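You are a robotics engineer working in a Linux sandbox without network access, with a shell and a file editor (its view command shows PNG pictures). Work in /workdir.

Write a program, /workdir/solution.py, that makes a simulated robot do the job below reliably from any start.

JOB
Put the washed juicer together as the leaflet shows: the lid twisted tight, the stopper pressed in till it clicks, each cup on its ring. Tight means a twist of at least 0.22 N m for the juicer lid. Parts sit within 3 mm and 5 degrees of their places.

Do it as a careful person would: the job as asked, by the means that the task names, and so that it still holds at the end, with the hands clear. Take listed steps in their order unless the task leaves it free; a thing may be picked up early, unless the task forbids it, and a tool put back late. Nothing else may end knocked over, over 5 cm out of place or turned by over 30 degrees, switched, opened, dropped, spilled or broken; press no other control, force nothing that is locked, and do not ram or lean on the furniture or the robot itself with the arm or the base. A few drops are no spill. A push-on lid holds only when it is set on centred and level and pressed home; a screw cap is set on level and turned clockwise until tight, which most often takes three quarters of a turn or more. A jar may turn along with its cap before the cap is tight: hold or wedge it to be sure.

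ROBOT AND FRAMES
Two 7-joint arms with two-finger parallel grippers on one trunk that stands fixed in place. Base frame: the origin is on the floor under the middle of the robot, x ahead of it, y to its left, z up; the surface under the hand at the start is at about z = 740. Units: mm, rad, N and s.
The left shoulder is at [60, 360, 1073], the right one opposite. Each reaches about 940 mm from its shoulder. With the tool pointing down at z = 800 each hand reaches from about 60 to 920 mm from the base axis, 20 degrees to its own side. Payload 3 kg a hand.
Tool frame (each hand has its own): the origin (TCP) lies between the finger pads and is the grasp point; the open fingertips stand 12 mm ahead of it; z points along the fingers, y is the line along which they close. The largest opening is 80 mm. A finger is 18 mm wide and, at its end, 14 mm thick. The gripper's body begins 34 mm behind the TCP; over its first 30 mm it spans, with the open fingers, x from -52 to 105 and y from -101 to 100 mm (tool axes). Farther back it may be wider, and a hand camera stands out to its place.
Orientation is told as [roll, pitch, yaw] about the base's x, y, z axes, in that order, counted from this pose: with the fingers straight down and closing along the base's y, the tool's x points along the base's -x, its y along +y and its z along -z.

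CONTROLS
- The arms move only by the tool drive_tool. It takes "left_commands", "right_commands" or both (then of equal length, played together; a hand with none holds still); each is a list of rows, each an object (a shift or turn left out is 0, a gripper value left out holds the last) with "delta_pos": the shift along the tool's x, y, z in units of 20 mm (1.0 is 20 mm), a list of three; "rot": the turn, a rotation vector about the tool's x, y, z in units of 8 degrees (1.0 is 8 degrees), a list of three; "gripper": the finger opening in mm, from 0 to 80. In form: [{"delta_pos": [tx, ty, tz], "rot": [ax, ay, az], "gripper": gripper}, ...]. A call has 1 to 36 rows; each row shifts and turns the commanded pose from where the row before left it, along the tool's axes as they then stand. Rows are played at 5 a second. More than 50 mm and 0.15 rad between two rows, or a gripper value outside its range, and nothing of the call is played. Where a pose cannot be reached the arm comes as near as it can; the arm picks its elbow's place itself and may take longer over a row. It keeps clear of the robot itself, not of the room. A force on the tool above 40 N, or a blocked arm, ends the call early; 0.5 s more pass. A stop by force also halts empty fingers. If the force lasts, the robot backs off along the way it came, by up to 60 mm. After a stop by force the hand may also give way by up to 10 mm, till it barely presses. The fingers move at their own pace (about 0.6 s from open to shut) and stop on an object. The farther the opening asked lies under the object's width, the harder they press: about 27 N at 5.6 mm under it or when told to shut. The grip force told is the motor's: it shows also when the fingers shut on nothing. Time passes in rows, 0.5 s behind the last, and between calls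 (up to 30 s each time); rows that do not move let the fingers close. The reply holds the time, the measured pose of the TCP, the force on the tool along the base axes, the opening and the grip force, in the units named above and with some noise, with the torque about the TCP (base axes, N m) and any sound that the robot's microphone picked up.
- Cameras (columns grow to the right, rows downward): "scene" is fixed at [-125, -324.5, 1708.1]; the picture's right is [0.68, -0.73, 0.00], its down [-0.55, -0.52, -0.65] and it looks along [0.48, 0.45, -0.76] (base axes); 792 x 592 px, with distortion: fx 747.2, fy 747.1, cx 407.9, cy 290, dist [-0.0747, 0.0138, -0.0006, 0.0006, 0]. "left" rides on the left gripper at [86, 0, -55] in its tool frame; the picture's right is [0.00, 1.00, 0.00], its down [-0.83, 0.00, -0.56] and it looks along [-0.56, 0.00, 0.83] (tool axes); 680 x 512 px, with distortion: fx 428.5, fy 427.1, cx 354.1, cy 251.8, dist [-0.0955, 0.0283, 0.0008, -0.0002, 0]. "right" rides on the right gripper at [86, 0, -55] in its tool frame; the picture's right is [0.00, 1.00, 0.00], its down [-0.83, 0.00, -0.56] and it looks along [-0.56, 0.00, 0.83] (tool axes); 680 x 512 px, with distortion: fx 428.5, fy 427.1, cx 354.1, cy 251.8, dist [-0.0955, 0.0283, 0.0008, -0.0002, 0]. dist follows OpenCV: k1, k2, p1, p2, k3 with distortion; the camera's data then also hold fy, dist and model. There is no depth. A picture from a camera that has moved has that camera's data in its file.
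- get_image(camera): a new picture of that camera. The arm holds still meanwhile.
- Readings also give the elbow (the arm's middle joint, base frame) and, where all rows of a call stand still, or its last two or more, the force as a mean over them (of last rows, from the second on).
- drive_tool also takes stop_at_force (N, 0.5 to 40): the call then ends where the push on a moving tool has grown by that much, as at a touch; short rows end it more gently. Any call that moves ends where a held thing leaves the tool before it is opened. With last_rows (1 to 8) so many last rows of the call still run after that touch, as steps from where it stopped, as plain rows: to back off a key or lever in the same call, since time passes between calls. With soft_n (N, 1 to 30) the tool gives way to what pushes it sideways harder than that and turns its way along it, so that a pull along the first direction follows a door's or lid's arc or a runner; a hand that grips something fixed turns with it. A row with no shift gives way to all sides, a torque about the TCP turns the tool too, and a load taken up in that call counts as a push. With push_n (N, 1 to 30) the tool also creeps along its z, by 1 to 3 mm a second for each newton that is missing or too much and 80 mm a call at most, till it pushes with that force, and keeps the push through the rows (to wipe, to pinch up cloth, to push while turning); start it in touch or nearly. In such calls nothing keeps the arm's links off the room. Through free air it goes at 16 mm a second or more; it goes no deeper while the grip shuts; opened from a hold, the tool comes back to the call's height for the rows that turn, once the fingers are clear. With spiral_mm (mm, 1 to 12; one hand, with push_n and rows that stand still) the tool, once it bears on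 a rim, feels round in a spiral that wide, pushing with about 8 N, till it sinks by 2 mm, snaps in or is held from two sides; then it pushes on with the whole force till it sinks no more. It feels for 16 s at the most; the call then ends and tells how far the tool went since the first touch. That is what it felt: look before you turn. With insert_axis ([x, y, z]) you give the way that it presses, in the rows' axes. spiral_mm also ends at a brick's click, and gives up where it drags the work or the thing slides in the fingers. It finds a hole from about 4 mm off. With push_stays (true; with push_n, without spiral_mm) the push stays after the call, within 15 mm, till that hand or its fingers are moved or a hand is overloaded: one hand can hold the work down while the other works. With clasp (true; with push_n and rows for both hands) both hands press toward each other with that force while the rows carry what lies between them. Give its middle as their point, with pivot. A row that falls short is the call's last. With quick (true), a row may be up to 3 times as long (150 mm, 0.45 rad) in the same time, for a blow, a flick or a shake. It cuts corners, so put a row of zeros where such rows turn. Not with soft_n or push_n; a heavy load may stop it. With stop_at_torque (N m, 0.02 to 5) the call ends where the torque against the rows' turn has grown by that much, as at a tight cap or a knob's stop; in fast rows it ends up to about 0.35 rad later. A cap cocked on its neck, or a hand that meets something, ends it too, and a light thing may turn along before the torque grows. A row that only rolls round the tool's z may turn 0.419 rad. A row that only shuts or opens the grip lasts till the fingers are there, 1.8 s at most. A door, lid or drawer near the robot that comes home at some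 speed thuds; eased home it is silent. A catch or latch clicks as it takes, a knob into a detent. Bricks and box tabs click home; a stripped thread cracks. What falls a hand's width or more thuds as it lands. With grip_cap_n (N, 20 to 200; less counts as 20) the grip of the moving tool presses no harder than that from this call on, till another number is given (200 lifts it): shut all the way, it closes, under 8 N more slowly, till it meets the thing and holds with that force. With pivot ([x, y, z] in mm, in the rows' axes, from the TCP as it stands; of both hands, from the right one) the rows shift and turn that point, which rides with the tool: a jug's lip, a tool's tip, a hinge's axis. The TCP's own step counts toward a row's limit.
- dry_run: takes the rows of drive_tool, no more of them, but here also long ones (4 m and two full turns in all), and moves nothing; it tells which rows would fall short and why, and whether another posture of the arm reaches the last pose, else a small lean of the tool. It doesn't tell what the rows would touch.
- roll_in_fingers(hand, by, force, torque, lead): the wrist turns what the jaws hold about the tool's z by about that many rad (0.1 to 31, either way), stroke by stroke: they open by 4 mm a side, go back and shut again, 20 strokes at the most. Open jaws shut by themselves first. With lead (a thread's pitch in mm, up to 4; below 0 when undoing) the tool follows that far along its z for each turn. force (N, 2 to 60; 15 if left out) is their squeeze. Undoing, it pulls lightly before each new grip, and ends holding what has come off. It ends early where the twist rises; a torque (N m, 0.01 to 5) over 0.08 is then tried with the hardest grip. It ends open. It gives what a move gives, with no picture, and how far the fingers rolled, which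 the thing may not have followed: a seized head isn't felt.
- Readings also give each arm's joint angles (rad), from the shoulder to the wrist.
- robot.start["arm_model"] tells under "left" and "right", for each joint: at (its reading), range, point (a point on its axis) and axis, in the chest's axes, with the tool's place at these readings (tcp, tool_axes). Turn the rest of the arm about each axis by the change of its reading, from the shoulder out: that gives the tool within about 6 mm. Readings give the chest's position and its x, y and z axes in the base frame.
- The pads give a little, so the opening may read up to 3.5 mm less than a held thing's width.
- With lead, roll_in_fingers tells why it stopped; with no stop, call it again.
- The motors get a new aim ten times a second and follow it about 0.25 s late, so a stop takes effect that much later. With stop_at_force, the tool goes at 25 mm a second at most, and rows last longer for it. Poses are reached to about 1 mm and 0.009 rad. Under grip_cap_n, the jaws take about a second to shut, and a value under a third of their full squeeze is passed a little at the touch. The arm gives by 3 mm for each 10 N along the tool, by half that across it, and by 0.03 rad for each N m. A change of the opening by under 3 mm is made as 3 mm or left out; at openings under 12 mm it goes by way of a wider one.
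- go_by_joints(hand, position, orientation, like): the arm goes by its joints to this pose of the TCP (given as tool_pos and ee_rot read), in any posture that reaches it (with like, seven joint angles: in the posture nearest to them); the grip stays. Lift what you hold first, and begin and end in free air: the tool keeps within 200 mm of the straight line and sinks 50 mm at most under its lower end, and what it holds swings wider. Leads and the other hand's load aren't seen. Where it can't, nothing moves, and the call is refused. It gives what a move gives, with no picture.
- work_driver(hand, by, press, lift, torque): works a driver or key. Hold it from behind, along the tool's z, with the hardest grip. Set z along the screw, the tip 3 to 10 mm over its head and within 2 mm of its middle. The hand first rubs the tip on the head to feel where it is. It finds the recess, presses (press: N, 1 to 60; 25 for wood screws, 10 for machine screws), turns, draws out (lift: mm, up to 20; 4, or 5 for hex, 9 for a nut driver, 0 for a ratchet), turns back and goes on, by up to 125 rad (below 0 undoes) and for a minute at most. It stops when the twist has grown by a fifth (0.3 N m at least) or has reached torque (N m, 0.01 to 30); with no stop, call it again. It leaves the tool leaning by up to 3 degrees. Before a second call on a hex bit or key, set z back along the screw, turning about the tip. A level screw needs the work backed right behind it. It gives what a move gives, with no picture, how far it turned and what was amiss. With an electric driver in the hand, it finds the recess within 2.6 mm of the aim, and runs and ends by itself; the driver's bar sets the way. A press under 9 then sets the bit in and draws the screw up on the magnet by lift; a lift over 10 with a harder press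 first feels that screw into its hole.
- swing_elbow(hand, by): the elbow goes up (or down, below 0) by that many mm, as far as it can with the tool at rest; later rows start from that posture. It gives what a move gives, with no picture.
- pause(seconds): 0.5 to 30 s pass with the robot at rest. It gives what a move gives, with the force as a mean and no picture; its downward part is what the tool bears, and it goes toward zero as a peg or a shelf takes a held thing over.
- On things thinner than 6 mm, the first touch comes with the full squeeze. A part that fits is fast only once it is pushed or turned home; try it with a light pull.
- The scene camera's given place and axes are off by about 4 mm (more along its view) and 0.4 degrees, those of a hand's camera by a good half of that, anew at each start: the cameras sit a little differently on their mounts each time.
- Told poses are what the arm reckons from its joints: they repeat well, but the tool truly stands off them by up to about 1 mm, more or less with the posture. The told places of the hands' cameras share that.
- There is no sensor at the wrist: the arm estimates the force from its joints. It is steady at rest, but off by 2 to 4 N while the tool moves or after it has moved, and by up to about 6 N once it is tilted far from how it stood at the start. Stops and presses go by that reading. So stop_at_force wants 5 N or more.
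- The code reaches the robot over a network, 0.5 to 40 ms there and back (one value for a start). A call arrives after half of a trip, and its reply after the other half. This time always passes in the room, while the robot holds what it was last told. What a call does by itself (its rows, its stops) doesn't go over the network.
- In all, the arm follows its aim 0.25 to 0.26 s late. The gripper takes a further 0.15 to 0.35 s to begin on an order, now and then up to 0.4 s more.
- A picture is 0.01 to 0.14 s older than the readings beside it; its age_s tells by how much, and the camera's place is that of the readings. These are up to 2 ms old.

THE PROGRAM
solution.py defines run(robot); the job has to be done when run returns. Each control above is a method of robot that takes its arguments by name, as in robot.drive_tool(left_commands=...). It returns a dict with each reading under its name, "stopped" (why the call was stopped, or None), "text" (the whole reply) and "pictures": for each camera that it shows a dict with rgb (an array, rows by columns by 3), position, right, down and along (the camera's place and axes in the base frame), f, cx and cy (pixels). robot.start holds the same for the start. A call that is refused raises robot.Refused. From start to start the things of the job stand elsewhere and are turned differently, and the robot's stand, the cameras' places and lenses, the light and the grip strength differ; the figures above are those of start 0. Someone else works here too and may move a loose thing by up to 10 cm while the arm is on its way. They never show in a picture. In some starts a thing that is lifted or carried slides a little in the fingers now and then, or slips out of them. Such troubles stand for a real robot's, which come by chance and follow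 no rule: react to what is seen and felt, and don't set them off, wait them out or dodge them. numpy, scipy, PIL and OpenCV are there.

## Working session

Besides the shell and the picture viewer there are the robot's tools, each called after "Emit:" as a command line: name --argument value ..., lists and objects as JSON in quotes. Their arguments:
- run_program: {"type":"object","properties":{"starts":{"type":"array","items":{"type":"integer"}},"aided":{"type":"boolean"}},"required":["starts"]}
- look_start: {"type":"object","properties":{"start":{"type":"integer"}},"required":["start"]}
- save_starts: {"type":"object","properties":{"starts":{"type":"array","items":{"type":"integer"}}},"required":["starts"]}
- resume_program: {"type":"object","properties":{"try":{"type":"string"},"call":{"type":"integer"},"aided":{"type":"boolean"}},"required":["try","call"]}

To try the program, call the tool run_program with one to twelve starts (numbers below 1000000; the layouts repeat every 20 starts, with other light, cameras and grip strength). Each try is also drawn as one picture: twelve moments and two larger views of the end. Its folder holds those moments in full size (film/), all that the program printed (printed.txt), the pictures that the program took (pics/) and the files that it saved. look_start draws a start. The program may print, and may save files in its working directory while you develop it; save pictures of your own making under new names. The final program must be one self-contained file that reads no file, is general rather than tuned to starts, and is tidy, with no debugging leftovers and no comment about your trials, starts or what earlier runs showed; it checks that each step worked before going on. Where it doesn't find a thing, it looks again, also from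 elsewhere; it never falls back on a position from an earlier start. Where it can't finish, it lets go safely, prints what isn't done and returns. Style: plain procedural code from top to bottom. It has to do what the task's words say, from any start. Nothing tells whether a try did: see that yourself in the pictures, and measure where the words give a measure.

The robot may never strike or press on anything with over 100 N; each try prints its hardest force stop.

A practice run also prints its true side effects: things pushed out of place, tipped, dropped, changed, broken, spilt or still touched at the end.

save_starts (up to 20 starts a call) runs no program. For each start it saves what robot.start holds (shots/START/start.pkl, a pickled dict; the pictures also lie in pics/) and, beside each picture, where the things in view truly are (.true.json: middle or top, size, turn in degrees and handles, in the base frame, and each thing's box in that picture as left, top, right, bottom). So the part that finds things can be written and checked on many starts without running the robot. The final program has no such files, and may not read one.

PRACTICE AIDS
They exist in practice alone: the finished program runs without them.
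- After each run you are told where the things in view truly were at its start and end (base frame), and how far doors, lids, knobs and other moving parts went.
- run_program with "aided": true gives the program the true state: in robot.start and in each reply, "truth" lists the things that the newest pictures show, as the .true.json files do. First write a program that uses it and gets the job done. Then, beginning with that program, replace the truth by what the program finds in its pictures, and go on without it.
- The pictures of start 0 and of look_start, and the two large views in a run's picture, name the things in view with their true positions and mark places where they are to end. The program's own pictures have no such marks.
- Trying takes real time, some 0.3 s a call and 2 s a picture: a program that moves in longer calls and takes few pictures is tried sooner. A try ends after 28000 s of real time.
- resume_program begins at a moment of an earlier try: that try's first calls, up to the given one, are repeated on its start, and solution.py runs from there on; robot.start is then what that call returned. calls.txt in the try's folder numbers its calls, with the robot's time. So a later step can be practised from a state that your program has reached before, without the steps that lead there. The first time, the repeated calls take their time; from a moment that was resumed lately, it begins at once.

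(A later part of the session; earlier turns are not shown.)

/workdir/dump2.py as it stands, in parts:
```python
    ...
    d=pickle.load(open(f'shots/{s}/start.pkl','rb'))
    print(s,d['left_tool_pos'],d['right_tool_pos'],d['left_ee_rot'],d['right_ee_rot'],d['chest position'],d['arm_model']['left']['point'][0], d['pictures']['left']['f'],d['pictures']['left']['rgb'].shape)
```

View /workdir/pics/a.png

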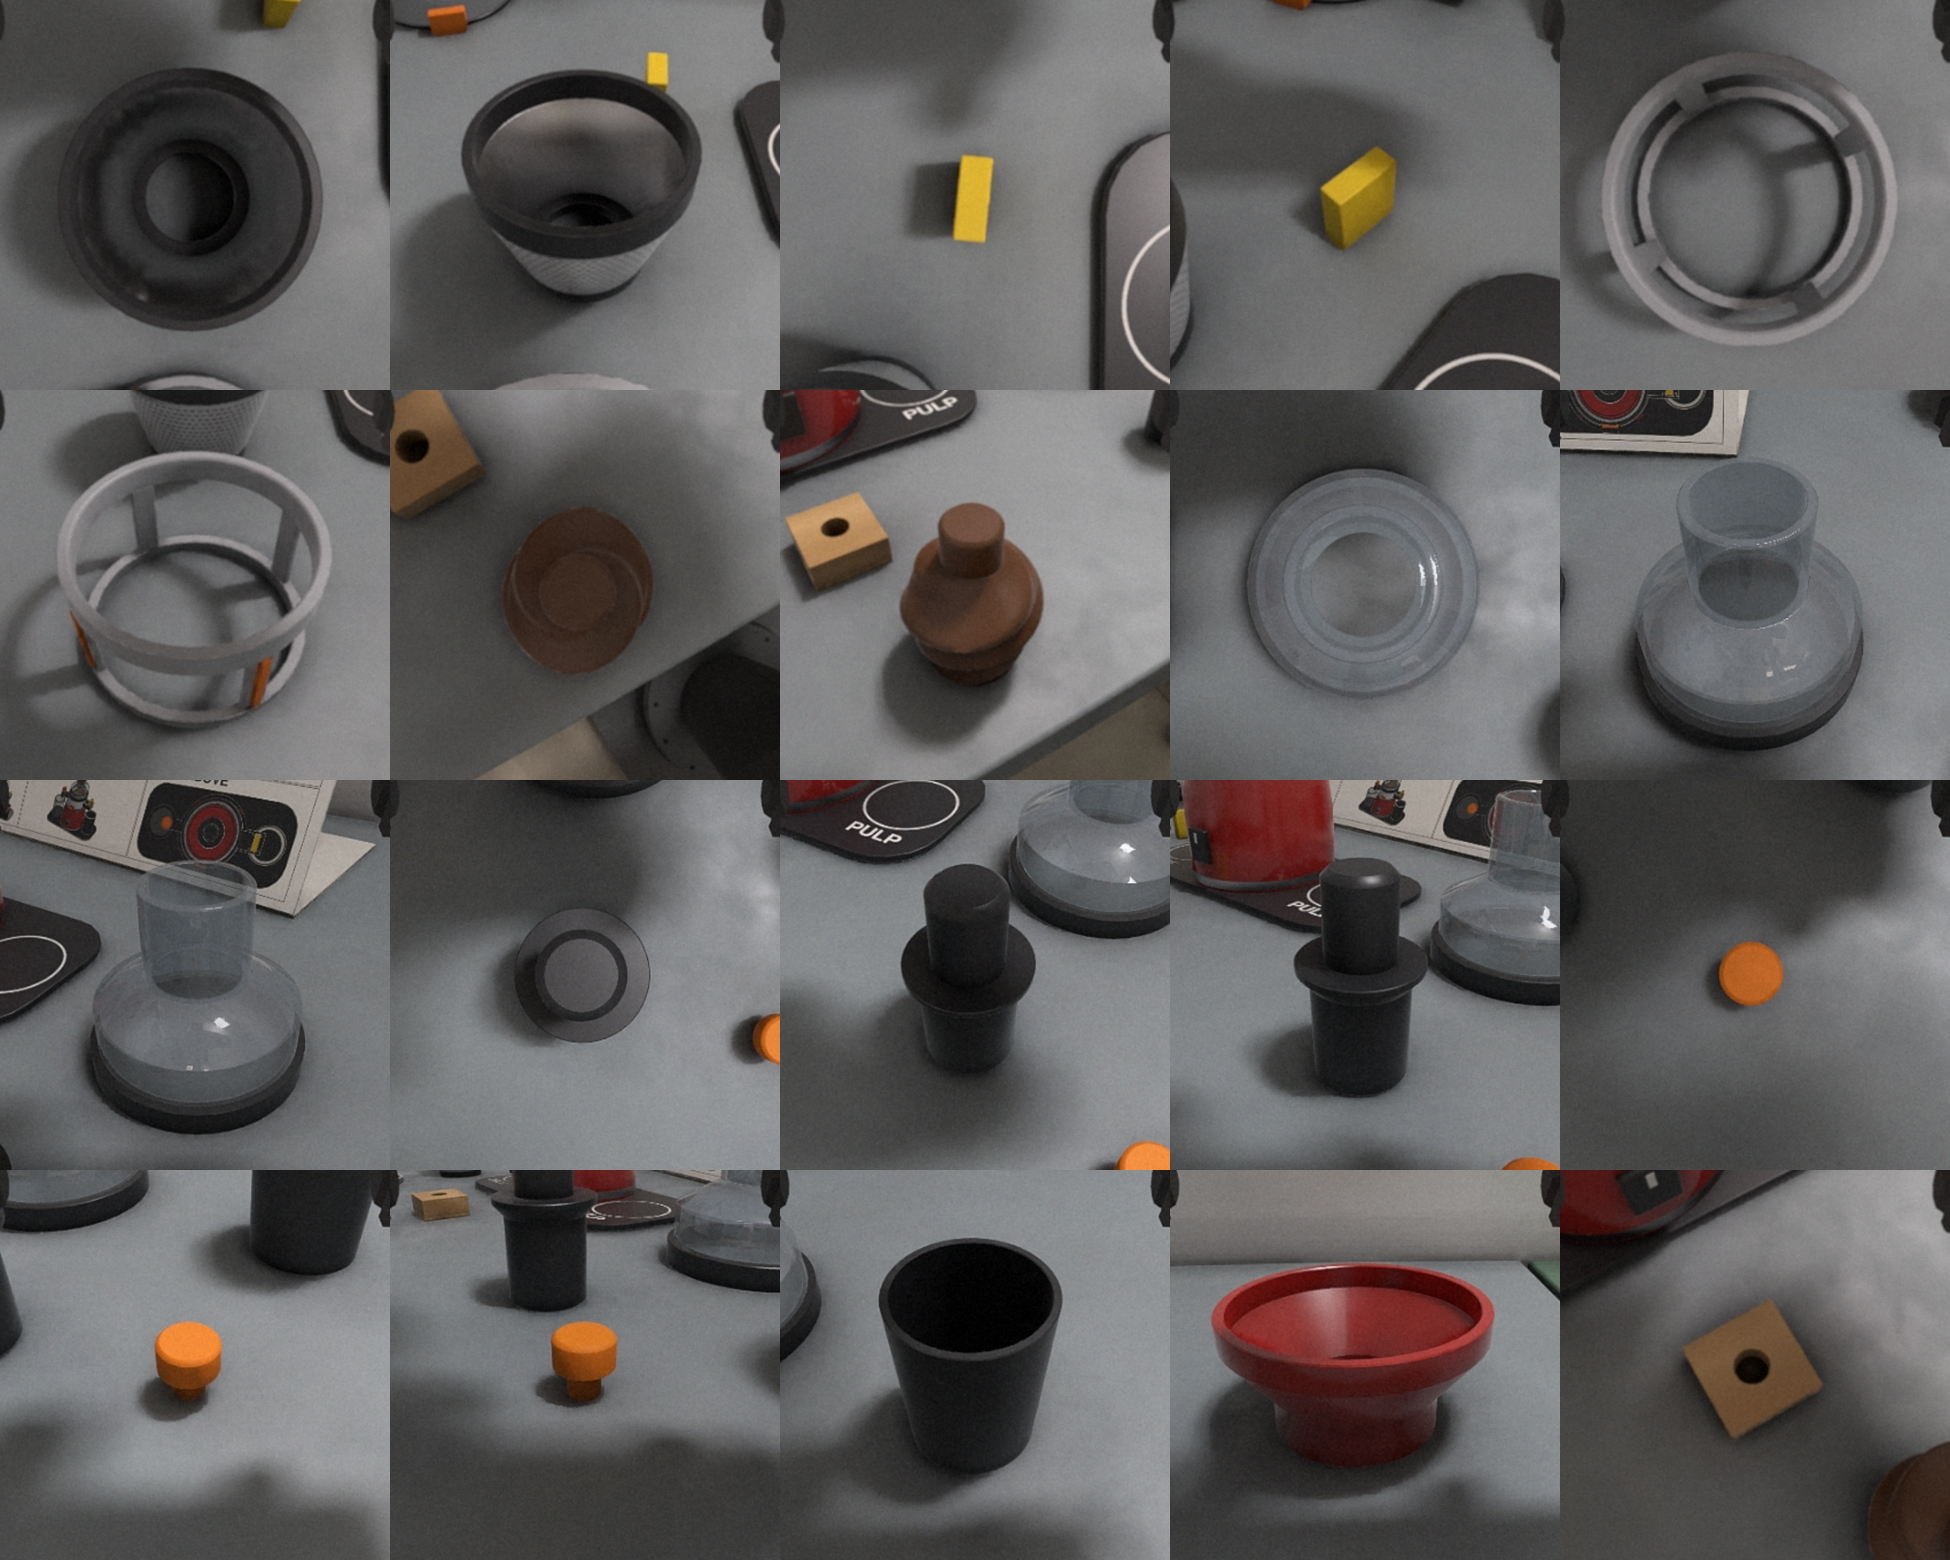

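```bash
cd /workdir; cat > dev/meas.py <<'E'
import numpy as np, cv2, pickle
from scipy.spatial.transform import Rotation as Rot
from scipy.ndimage import map_coordinates
from scipy.optimize import least_squares
R0 = np.diag([-1.0, 1.0, -1.0])
def load(path):
    d=pickle.load(open(path+'.pkl','rb')); p=d['pic']
    c=dict(p); c['C']=np.array(p['position'],float); c['R']=np.array([p['right'],p['down'],p['along']],float)
    u,_,v=np.linalg.svd(c['R']); c['R']=u@v
    c['truth']={t['name']:t for t in (d['truth'] or [])}; c['r']=d['r']
    c['g']=cv2.GaussianBlur(p['rgb'].astype(np.float32),(0,0),0.8)
    return c
def corr(c,m):
    c=dict(c); c['C']=c['C']+c['R'].T@m[:3]; c['R']=Rot.from_rotvec(m[3:6]/1000).as_matrix()@c['R']; return c
def proj(c,P):
    q=(np.asarray(P,float)-c['C'])@c['R'].T
    x=q[...,0]/q[...,2]; y=q[...,1]/q[...,2]; k1,k2,p1,p2,k3=c['dist']; r2=x*x+y*y
    k=1+k1*r2+k2*r2*r2+k3*r2**3
    return np.stack([c['f']*(x*k+2*p1*x*y+p2*(r2+2*x*x))+c['cx'], c['fy']*(y*k+p1*(r2+2*y*y)+2*p2*x*y)+c['cy']],-1)
def rect(c,O,A,B,a0,a1,b0,b1,s=5,gain=1.0,grid=10):
    a=np.arange(a0*s,a1*s+1)/s; b=np.arange(b1*s,b0*s-1,-1)/s
    P=np.asarray(O,float)+a[None,:,None]*np.asarray(A,float)+b[:,None,None]*np.asarray(B,float)
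    uv=proj(c,P).astype(np.float32)
    im=cv2.remap(c['rgb'],uv[...,0],uv[...,1],cv2.INTER_CUBIC)
    im=(255*(im/255.)**(1/gain)).astype(np.uint8)[:,:,::-1].copy()
    ov=im.copy()
    for t in range(int(np.ceil(a0/grid))*grid,a1+1,grid):
        x=int((t-a0)*s); cv2.line(ov,(x,0),(x,im.shape[0]),(0,255,255),1); cv2.putText(im,str(t),(x+2,12),0,0.4,(0,255,255),1)
    for t in range(int(np.ceil(b0/grid))*grid,b1+1,grid):
        y=int((b1-t)*s); cv2.line(ov,(0,y),(im.shape[1],y),(0,255,255),1); cv2.putText(im,str(t),(2,y-2),0,0.4,(0,255,255),1)
    return cv2.addWeighted(im,0.75,ov,0.25,0)
def side(c,xy,z0,R,H,s=5,gain=1.5):
    d=np.array([xy[0],xy[1],0])-c['C']*[1,1,0]; d/=np.linalg.norm(d)
    return rect(c,[xy[0],xy[1],z0],[d[1],-d[0],0],[0,0,1],-R,R,H[0],H[1],s,gain)
def top(c,xy,z,R,yaw=-90,s=5,gain=1.5,Ry=None):
    a=np.radians(yaw); Ry=Ry or R
    return rect(c,[xy[0],xy[1],z],[np.cos(a),np.sin(a),0],[-np.sin(a),np.cos(a),0],-R,R,-Ry,Ry,s,gain)
def sheet(ims,name,W=1900):
    rows=[];cur=[];w=0
    for i in ims:
        if w+i.shape[1]>W and cur: rows.append(cur);cur=[];w=0
        cur.append(i);w+=i.shape[1]
    rows.append(cur)
    W=max(sum(i.shape[1] for i in r) for r in rows)
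    out=np.zeros((sum(max(i.shape[0] for i in r) for r in rows),W,3),np.uint8);y=0
    for r in rows:
        x=0
        for i in r: out[y:y+i.shape[0],x:x+i.shape[1]]=i;x+=i.shape[1]
        y+=max(i.shape[0] for i in r)
    cv2.imwrite('/workdir/pics/'+name+'.png',out)
E
cat > dev/m1.py <<'E'
from meas import *
D='/workdir/runs/004_start0/'
L=lambda n:load(D+n)
c=L('motor_0'); print(c['C'],c['R'],c['r']['left_tool_pos'],c['r']['left_ee_rot'])
ims=[top(L('motor_0'),(520,150),744,145,Ry=70,s=3), top(L('motor_1'),(520,150),838,65,s=4),side(L('motor_2'),(520,150),740,65,(-10,135),s=3),
 top(L('bowl_0'),(694,478),790,105,-77,Ry=62,s=4),top(L('bowl_0'),(694,478),768,105,-77,Ry=62,s=4,gain=2),
 rect(L('bowl_1'),[694,478,740],[np.cos(np.radians(-77)),np.sin(np.radians(-77)),0],[0,0,1],-105,105,-30,80,s=4,gain=2),side(L('bowl_3'),(694,478),740,90,(-40,80),s=4,gain=2)]
sheet(ims,'a')
E
cd dev; python3 m1.py
```

```text
Traceback (most recent call last):
  File "/workdir/dev/m1.py", line 4, in <module>
    c=L('motor_0'); print(c['C'],c['R'],c['r']['left_tool_pos'],c['r']['left_ee_rot'])
                                        ~~~~~~^^^^^^^^^^^^^^^^^
KeyError: 'left_tool_pos'
```

View /workdir/pics/a.png

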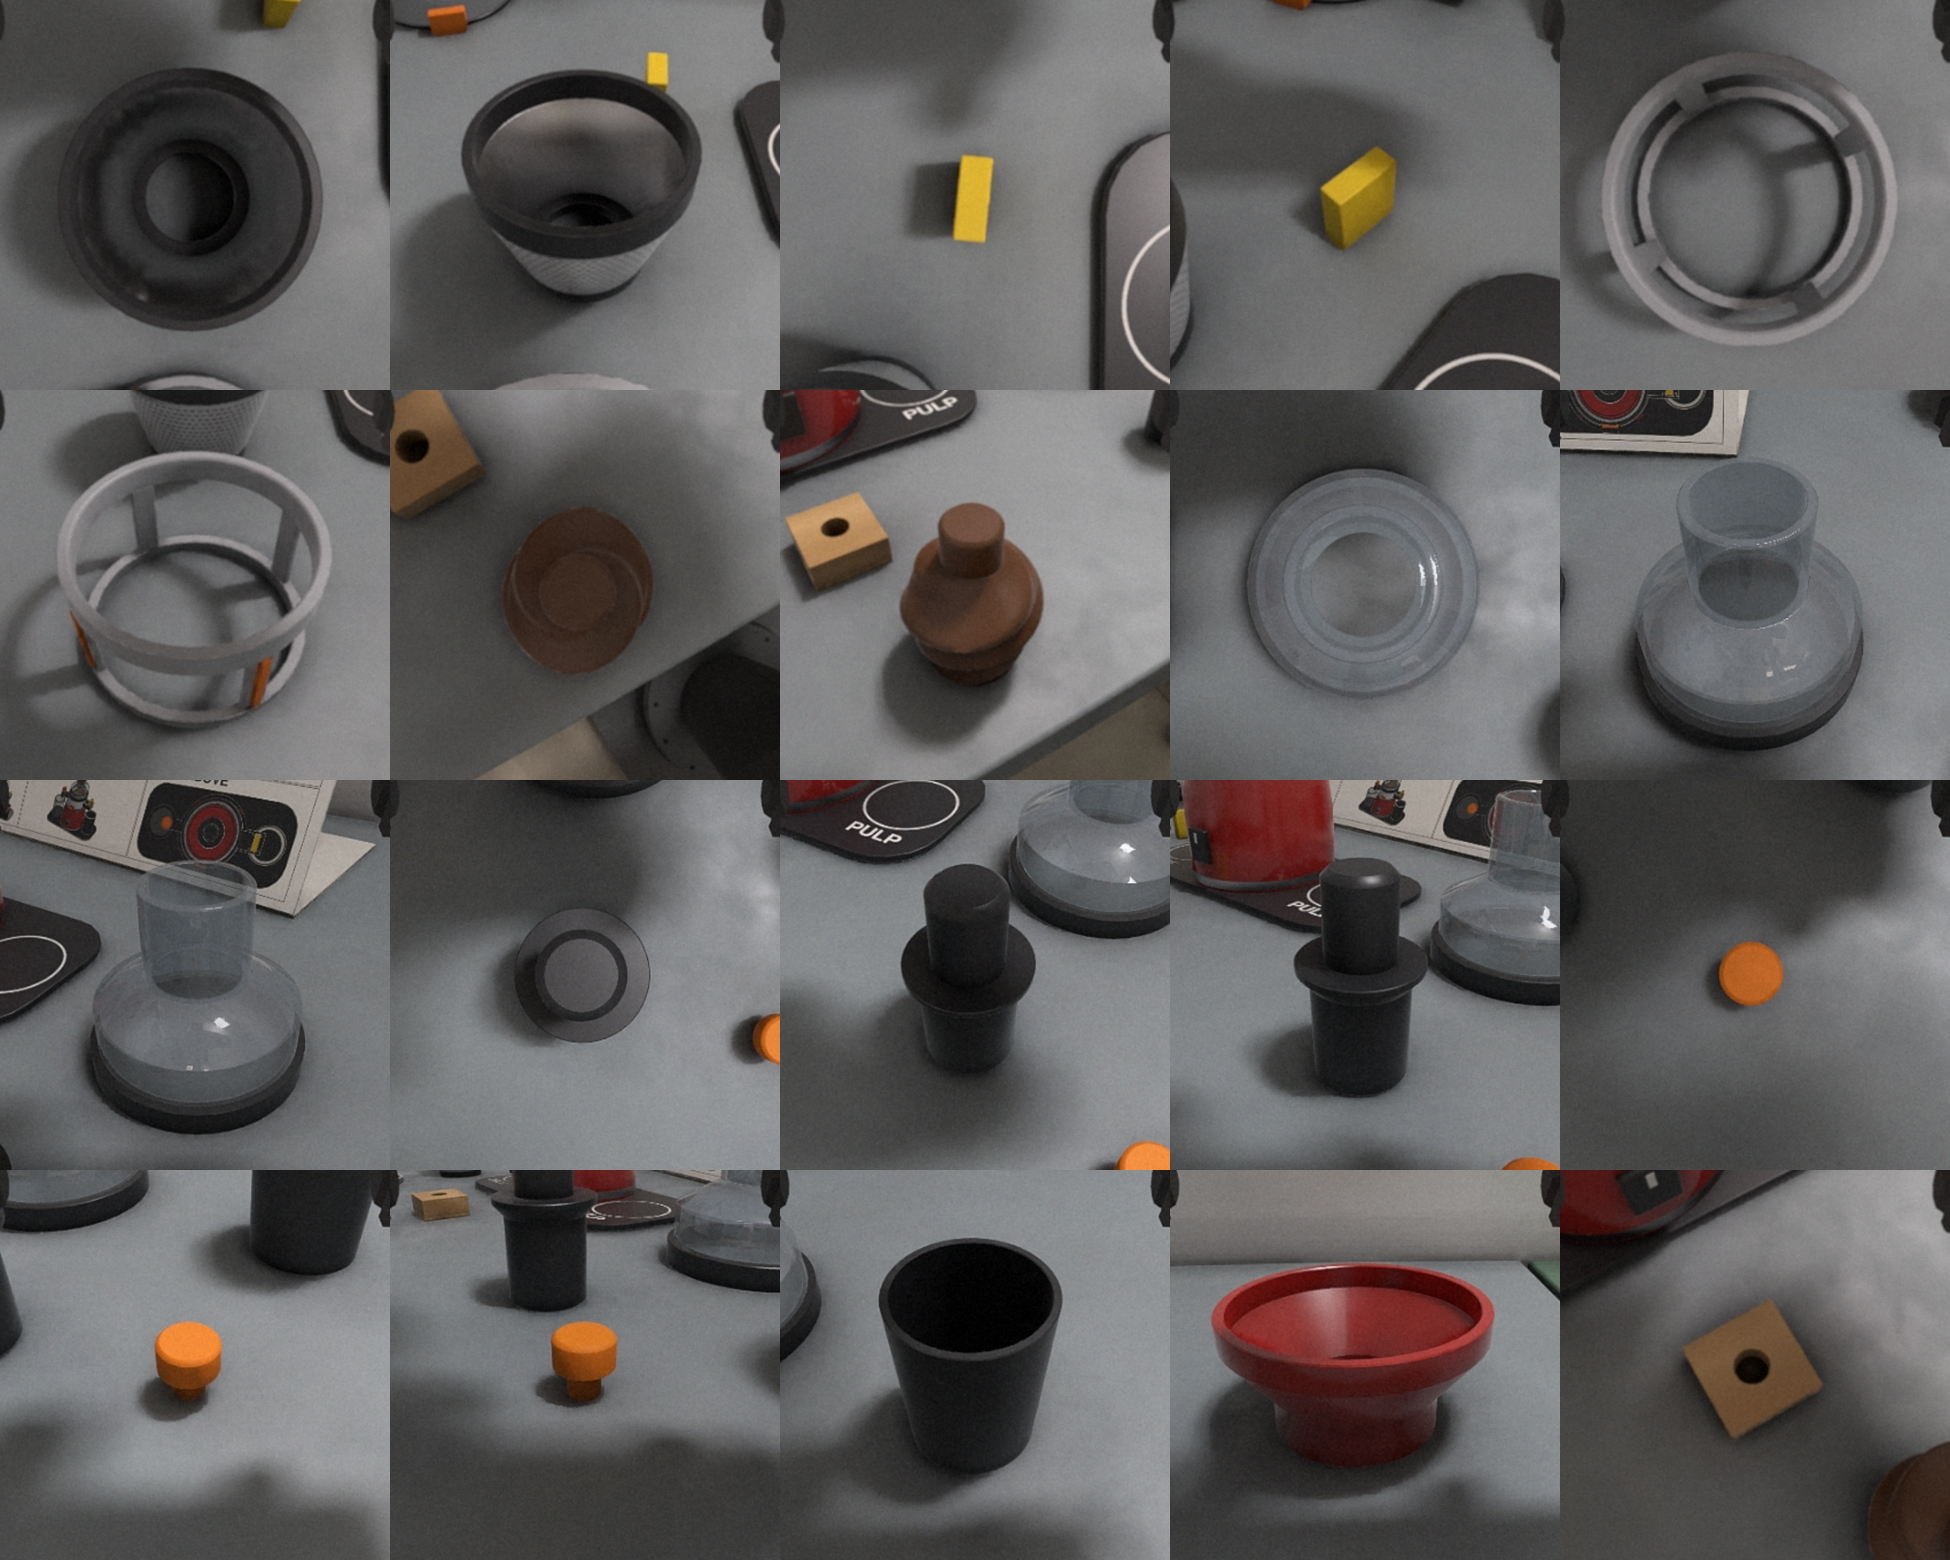

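```bash
cd /workdir/dev; sed -i "s/print(c\['C'\].*/print(c['C'],c['R'],c['r'].keys(),c['r']['text'])/" m1.py; python3 m1.py
```

```text
[ 520.3  150.7 1091.7] [[-1.80001693e-03  9.99998300e-01  3.99909318e-04]
 [ 9.99998375e-01  1.79997693e-03  1.00359829e-04]
 [ 9.96398304e-05  4.00089318e-04 -9.99999915e-01]] dict_keys(['stopped', 'text', 'taken', 'truth']) taken
```

View /workdir/pics/a.png

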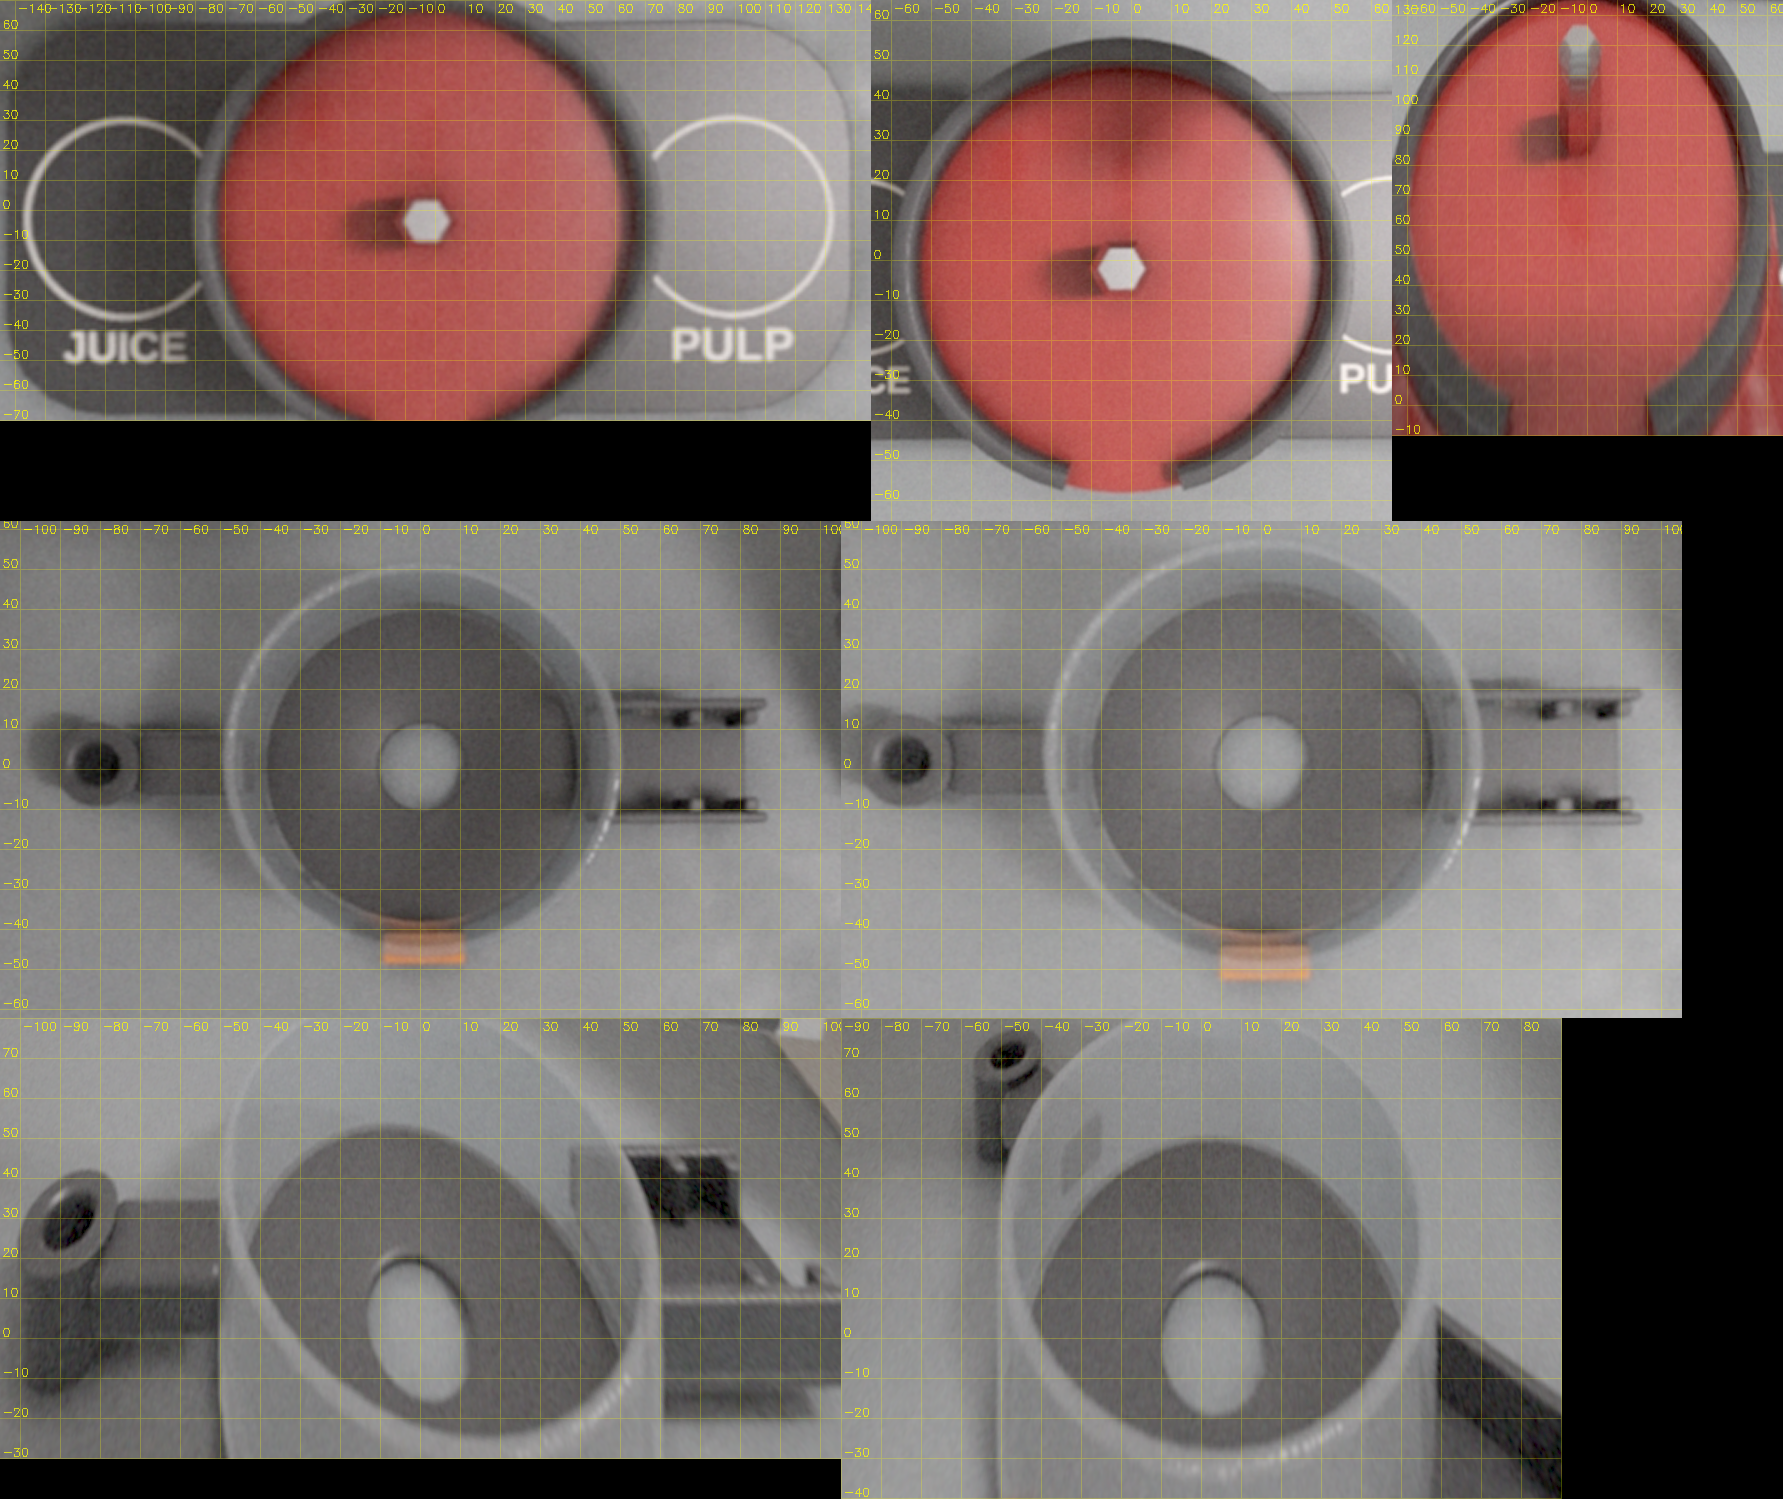

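```bash
cd /workdir/dev; cat > bundle.py <<'E'
from meas import *
def edge_search(c,uv,n,w,pol=0):
    s=np.arange(-w-1,w+1.01,0.5)
    Q=uv[:,None,:]+s[None,:,None]*n[:,None,:]
    I=cv2.remap(c['g'],Q[...,0].astype(np.float32),Q[...,1].astype(np.float32),cv2.INTER_CUBIC)
    if pol==2:
        L=I.sum(-1); G=np.maximum(2*L[:,2:-2]-L[:,4:]-L[:,:-4],0)/3
    else:
        G=np.linalg.norm(I[:,3:-1]-I[:,1:-3],axis=-1)
    s=s[2:-2]
    k=np.argmax(G*np.exp(-0.5*(s/(w*0.9))**2),1); k=np.clip(k,1,len(s)-2); i=np.arange(len(k))
    a,b,d=G[i,k-1],G[i,k],G[i,k+1]
    ok=(b>=a)&(b>=d)&(b>2.0)&(uv[:,0]>4)&(uv[:,0]<675)&(uv[:,1]>4)&(uv[:,1]<507)
    off=s[k]+0.5*np.clip(0.5*(a-d)/(a-2*b+d-1e-6),-1,1)
    return off,ok*np.minimum(b/8,1)
def circ(r,z,cx=0,cy=0,a0=0,a1=360,n=72):
    a=np.radians(np.linspace(a0,a1,n,endpoint=False)+(a1-a0)/n/2)
    return np.stack([cx+r*np.cos(a),cy+r*np.sin(a),z+0*a],1),np.stack([-np.sin(a),np.cos(a),0*a],1)
def seg(A,B,n=12):
    A=np.array(A,float);B=np.array(B,float);t=np.linspace(.1,.9,n)[:,None]
    return A+t*(B-A),np.tile((B-A)/np.linalg.norm(B-A),(n,1))
def place(PT,x,y,yaw,z=740):
    R=Rot.from_euler('z',yaw,degrees=True).as_matrix(); return PT[0]@R.T+[x,y,z],PT[1]@R.T
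def solve(V,fixed,feats,cams,widths=(5,4,3,2.5,2,2),prior={},draw=None,quiet=False):
    """feats: list of (camname, fn(V,cam)->(P,T), pol)"""
    names=[k for k in V if k not in fixed]
    def cc(V,n):
        h=cams[n]['hand']; return corr(cams[n],np.array([V[h+str(i)] for i in range(6)]))
    V0=dict(V)
    for w in widths:
        obs=[]
        C={n:cc(V,n) for n in cams}
        for n,fn,pol in feats:
            P,T=fn(V,C[n]); uv=proj(C[n],P); t=proj(C[n],P+T*.2)-uv; t/=np.linalg.norm(t,axis=1)[:,None]; nn=np.stack([-t[:,1],t[:,0]],1)
            off,wt=edge_search(C[n],uv,nn,w,pol); obs.append((uv+off[:,None]*nn,nn,wt))
        def res(x):
            W=dict(V); W.update(zip(names,x)); C={n:cc(W,n) for n in cams}
            r=[((proj(C[n],fn(W,C[n])[0])-o[0])*o[1]).sum(1)*o[2] for (n,fn,pol),o in zip(feats,obs)]
            r.append(np.array([(W[k]-V0[k])/prior.get(k,10) for k in names]))
            return np.concatenate(r)
        s=least_squares(res,[V[k] for k in names],loss='soft_l1',f_scale=0.4,max_nfev=8)
        V.update(zip(names,s.x))
    if not quiet: print('rms',np.sqrt(np.mean(s.fun**2)).round(2),'med',np.median(np.abs(s.fun)).round(2),' '.join('%s=%.2f'%(k,V[k]) for k in names))
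    if draw is not None:
        for n in cams:
            c=cc(V,n); pts=np.concatenate([proj(c,fn(V,c)[0]) for m,fn,pol in feats if m==n])
            lo=np.maximum(pts.min(0)-14,0).astype(int); hi=np.minimum(pts.max(0)+14,[680,512]).astype(int)
            k=min(3,480/max(hi-lo))
            im=cv2.resize((255*(c['rgb']/255.)**0.65).astype(np.uint8)[lo[1]:hi[1],lo[0]:hi[0],::-1],None,fx=k,fy=k,interpolation=cv2.INTER_CUBIC)
            for p in (pts-lo+.5)*k-.5: cv2.circle(im,(int(p[0]*8),int(p[1]*8)),7,(0,255,0),-1,cv2.LINE_AA,3)
            draw.append(im[::-1,::-1])
    return V
def rc(o,rk,zk,part='all'):
    def fn(V,c):
        x,y=V[o+'x'],V[o+'y']; a=np.degrees(np.arctan2(c['C'][1]-y,c['C'][0]-x)); a=np.round(a/15)*15 if 'az' not in c else c['az']
        r=V[rk] if isinstance(rk,str) else rk; z=V[zk] if isinstance(zk,str) else zk
        a0,a1={'all':(0,360),'front':(a-65,a+65),'back':(a+130,a+230),'notback':(a-110,a+110)}[part]
        return circ(r,740+z,x,y,a0,a1,72 if part=='all' else 30)
    return fn
def getcams(D,names,hand,xy=None):
    C={}
    for n in names:
        C[n]=load(D+n); C[n]['hand']=hand
        if xy is not None: C[n]['az']=np.degrees(np.arctan2(C[n]['C'][1]-xy[1],C[n]['C'][0]-xy[0]))
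    return C
E
cat > m2.py <<'E'
from bundle import *
D='/workdir/runs/004_start0/'
cams=getcams(D,['motor_0','motor_1','motor_2','motor_3'],'l')
V={'l%d'%i:0. for i in range(6)}; V.update(l0=-2,l1=2)
V.update(mx=520,my=150,ma=-90,ringd=101,ringr=33,pz=4,ro=57.5,ri=51,rz=98,hx=5,hz=126)
F=[]
for n in cams:
    for s in (-1,1):
        if n=='motor_3' and s==1: continue
        F.append((n,lambda V,c,s=s:place(circ(V['ringr'],V['pz'],s*V['ringd'],0,-110+(s<0)*180,110+(s<0)*180,50),V['mx'],V['my'],V['ma']),2))
    if n in('motor_0','motor_1'): F.append((n,lambda V,c:place(circ(V['ro'],V['rz'],0,0,-70,250),V['mx'],V['my'],V['ma']),0))
    if n=='motor_2': F.append((n,lambda V,c:place(circ(V['ri'],V['rz'],0,0,200,250,20),V['mx'],V['my'],V['ma']),0));F.append((n,lambda V,c:place(circ(V['ri'],V['rz'],0,0,-70,-20,20),V['mx'],V['my'],V['ma']),0));F.append((n,lambda V,c:place(circ(V['ro'],V['rz'],0,0,20,160,30),V['mx'],V['my'],V['ma']),0))
    if n=='motor_3': F.append((n,lambda V,c:place(circ(V['ri'],V['rz'],0,0,160,250,30),V['mx'],V['my'],V['ma']),0));F.append((n,lambda V,c:place(circ(V['ro'],V['rz'],0,0,-20,100,30),V['mx'],V['my'],V['ma']),0))
    for k in range(6):
        a,b=np.radians([60*k,60*k+60])
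        F.append((n,lambda V,c,a=a,b=b:place(seg([V['hx']*np.cos(a),V['hx']*np.sin(a),V['hz']],[V['hx']*np.cos(b),V['hx']*np.sin(b),V['hz']],5),V['mx'],V['my'],V['ma']),0))
ims=[]
V=solve(V,['hz'],F,cams,widths=(8,6,4,3,2.5,2,2),prior={'l0':2,'l1':2,'l2':2,'l3':4,'l4':4,'l5':4},draw=ims)
sheet(ims,'a')
E
python3 m2.py
```

```text
rms 0.32 med 0.12 l0=-0.72 l1=1.82 l2=1.69 l3=2.10 l4=0.23 l5=-0.28 mx=520.25 my=151.30 ma=-89.78 ringd=100.18 ringr=32.46 pz=6.07 ro=55.87 ri=51.21 rz=102.16 hx=4.96
```

View /workdir/pics/a.png

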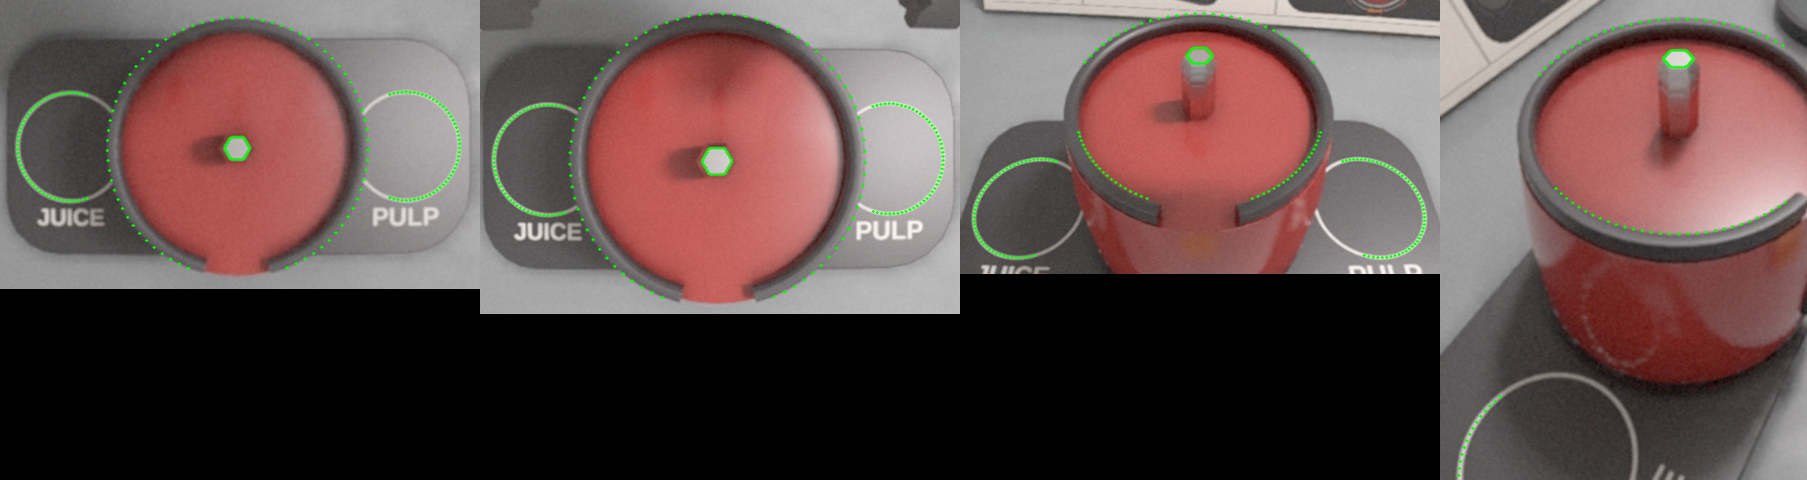

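```bash
cd /workdir/dev; cat > m3.py <<'E'
from bundle import *
D='/workdir/runs/004_start0/'
ML=dict(l0=-0.72,l1=1.82,l2=1.69,l3=2.10,l4=0.23,l5=-0.28)
MR={'r%d'%i:0. for i in range(6)}
ims=[]
def job(o,names,hand,xy,circs,fix=(),extra=None,V1={},free_mount=False):
    cams=getcams(D,names,hand,xy)
    V=dict(ML if hand=='l' else MR); V[o+'x'],V[o+'y']=xy; F=[]
    for k,(r,z,parts) in circs.items():
        V[k+'r']=r; V[k+'z']=z
        for n,p in zip(names,parts.split()):
            if p!='-': F.append((n,rc(o,k+'r',k+'z',p),0))
    V.update(V1)
    if extra: F+=extra
    print(o,end=': ')
    fx=list(fix)+([] if free_mount else list(ML)+list(MR))
    return solve(V,fx,F,cams,widths=(5,4,3,2.5,2,2),draw=ims,prior={hand+str(i):[2,2,2,4,4,4][i] for i in range(6)})
if __name__=='__main__':
    job('st',['strainer_0','strainer_1'],'l',(473,375.5),dict(to=(39,64,'all back'),ti=(35,64,'- all'),band=(39,54,'- front'),inb=(35,55,'- back'),bot=(25,0,'- front'),hole=(19.5,6,'all -')),fix=['botz','holez'])
    job('cg',['cage_0','cage_1'],'l',(352,377.5),dict(to=(46,55,'all all'),ti=(41.5,55,'all all'),tb=(46,47,'- front'),bo=(46,0,'- front'),bi=(41.5,4,'all back')),fix=['boz'])
    job('au',['auger_0','auger_1'],'l',(301,121.5),dict(to=(11,73,'all back'),kb=(11,58,'- front'),bot=(19,0,'- front')),fix=['botz'])
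    def pr(a,b,c):
        return lambda V,cam:None
    ex=[]
    for n in ['bowl_0','bowl_1','bowl_2','bowl_3']:
        P=lambda V,pt:place(pt,V['bx'],V['by'],V['ba'])
        ex.append((n,lambda V,c:P(V,circ(V['sir'],V['sz'],V['sx'],0,n=24)),0))
        for s in (-1,1):
            ex.append((n,lambda V,c,s=s:P(V,seg([55,s*V['cw'],V['cz']],[90,s*V['cw'],V['cz']])),0))
        ex.append((n,lambda V,c:P(V,seg([-12,-V['ty'],V['tz']],[12,-V['ty'],V['tz']])),0))
        for s in (-1,1): ex.append((n,lambda V,c,s=s:P(V,seg([s*V['tw'],-V['ty'],V['tz']],[s*V['tw'],-52,V['tz']],4)),0))
    job('b',['bowl_0','bowl_1','bowl_2','bowl_3'],'l',(694,478.5),dict(to=(50,50,'all back back back'),fl=(47,3,'all back back back'),hole=(12,3,'all front front front'),bo=(50,0,'- front front front')),fix=['boz'],extra=ex,V1=dict(ba=-77,sir=6.5,sz=30,sx=-89,cw=17,cz=26,ty=56,tz=14,tw=12))
    V=job('ld',['lid_0','lid_1','lid_2'],'r',(516,-89),dict(to=(23,95,'all all all'),ti=(20,95,'all all all'),bo=(53.5,0,'- front front'),bt=(53.5,12,'- - front'),sh=(51,32,'- back back'),nk=(20,52,'all front front')),fix=['toz','boz'],free_mount=True)
    MR.update({k:V[k] for k in MR})
    job('pu',['pusher_0','pusher_1','pusher_2'],'r',(378,-80),dict(to=(11,88,'all back back'),fl=(25,54,'all notback notback'),bo=(18,0,'- front front'),hb=(13.5,54,'- front front')),fix=['boz'])
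    job('sp',['stopper_0','stopper_1','stopper_2'],'r',(348,-168),dict(to=(11,23,'all back back'),hb=(11,12,'- front front'),bo=(6,0,'- front front')),fix=['boz'])
    job('pc',['pcup_1'],'r',(446,-225),dict(to=(29.5,76,'all'),ti=(27,76,'all'),bo=(26,0,'front')),fix=['boz','toz','tiz'])
    job('ho',['hopper_2'],'r',(742,-275),dict(to=(44,45,'all'),ti=(41,45,'all'),bb=(44,36,'front'),ib=(41,38,'back'),bo=(28,0,'front')),fix=['boz','toz','tiz','bbr','ibr'])
    sheet(ims,'a')
E
python3 m3.py
```

```text
st: rms 0.35 med 0.11 stx=473.36 sty=376.41 tor=39.92 toz=62.44 tir=36.08 tiz=62.68 bandr=39.58 bandz=50.88 inbr=37.40 inbz=50.47 botr=24.51 holer=18.31
cg: rms 0.32 med 0.05 cgx=352.67 cgy=378.02 tor=45.26 toz=54.23 tir=41.37 tiz=53.41 tbr=45.79 tbz=44.03 bor=44.00 bir=40.96 biz=5.77
au: rms 0.26 med 0.08 aux=301.21 auy=122.11 tor=11.19 toz=72.31 kbr=10.98 kbz=58.02 botr=19.94
b: rms 0.36 med 0.0 bx=696.46 by=477.76 tor=49.27 toz=48.16 flr=48.37 flz=1.75 holer=10.77 holez=1.38 bor=49.69 ba=-76.14 sir=7.59 sz=28.45 sx=-90.10 cw=18.78 cz=18.83 ty=59.08 tz=14.68 tw=12.07
ld: rms 0.52 med 0.07 r0=4.22 r1=-0.02 r2=0.56 r3=-0.36 r4=23.46 r5=2.12 ldx=515.15 ldy=-88.15 tor=22.60 tir=20.68 tiz=94.81 bor=54.07 btr=53.51 btz=12.50 shr=54.51 shz=30.04 nkr=20.95 nkz=49.52
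pu: rms 0.43 med 0.07 pux=376.18 puy=-79.07 tor=12.41 toz=86.42 flr=24.86 flz=52.49 bor=19.33 hbr=12.59 hbz=51.31
sp: rms 0.28 med 0.06 spx=347.28 spy=-166.24 tor=10.96 toz=22.03 hbr=9.47 hbz=10.07 bor=7.12
pc: rms 0.33 med 0.08 pcx=445.04 pcy=-224.02 tor=28.55 tir=28.56 bor=27.08
ho: rms 0.41 med 0.0 hox=739.54 hoy=-273.83 tor=42.80 tir=39.57 bbz=36.87 ibz=38.03 bor=27.15
```

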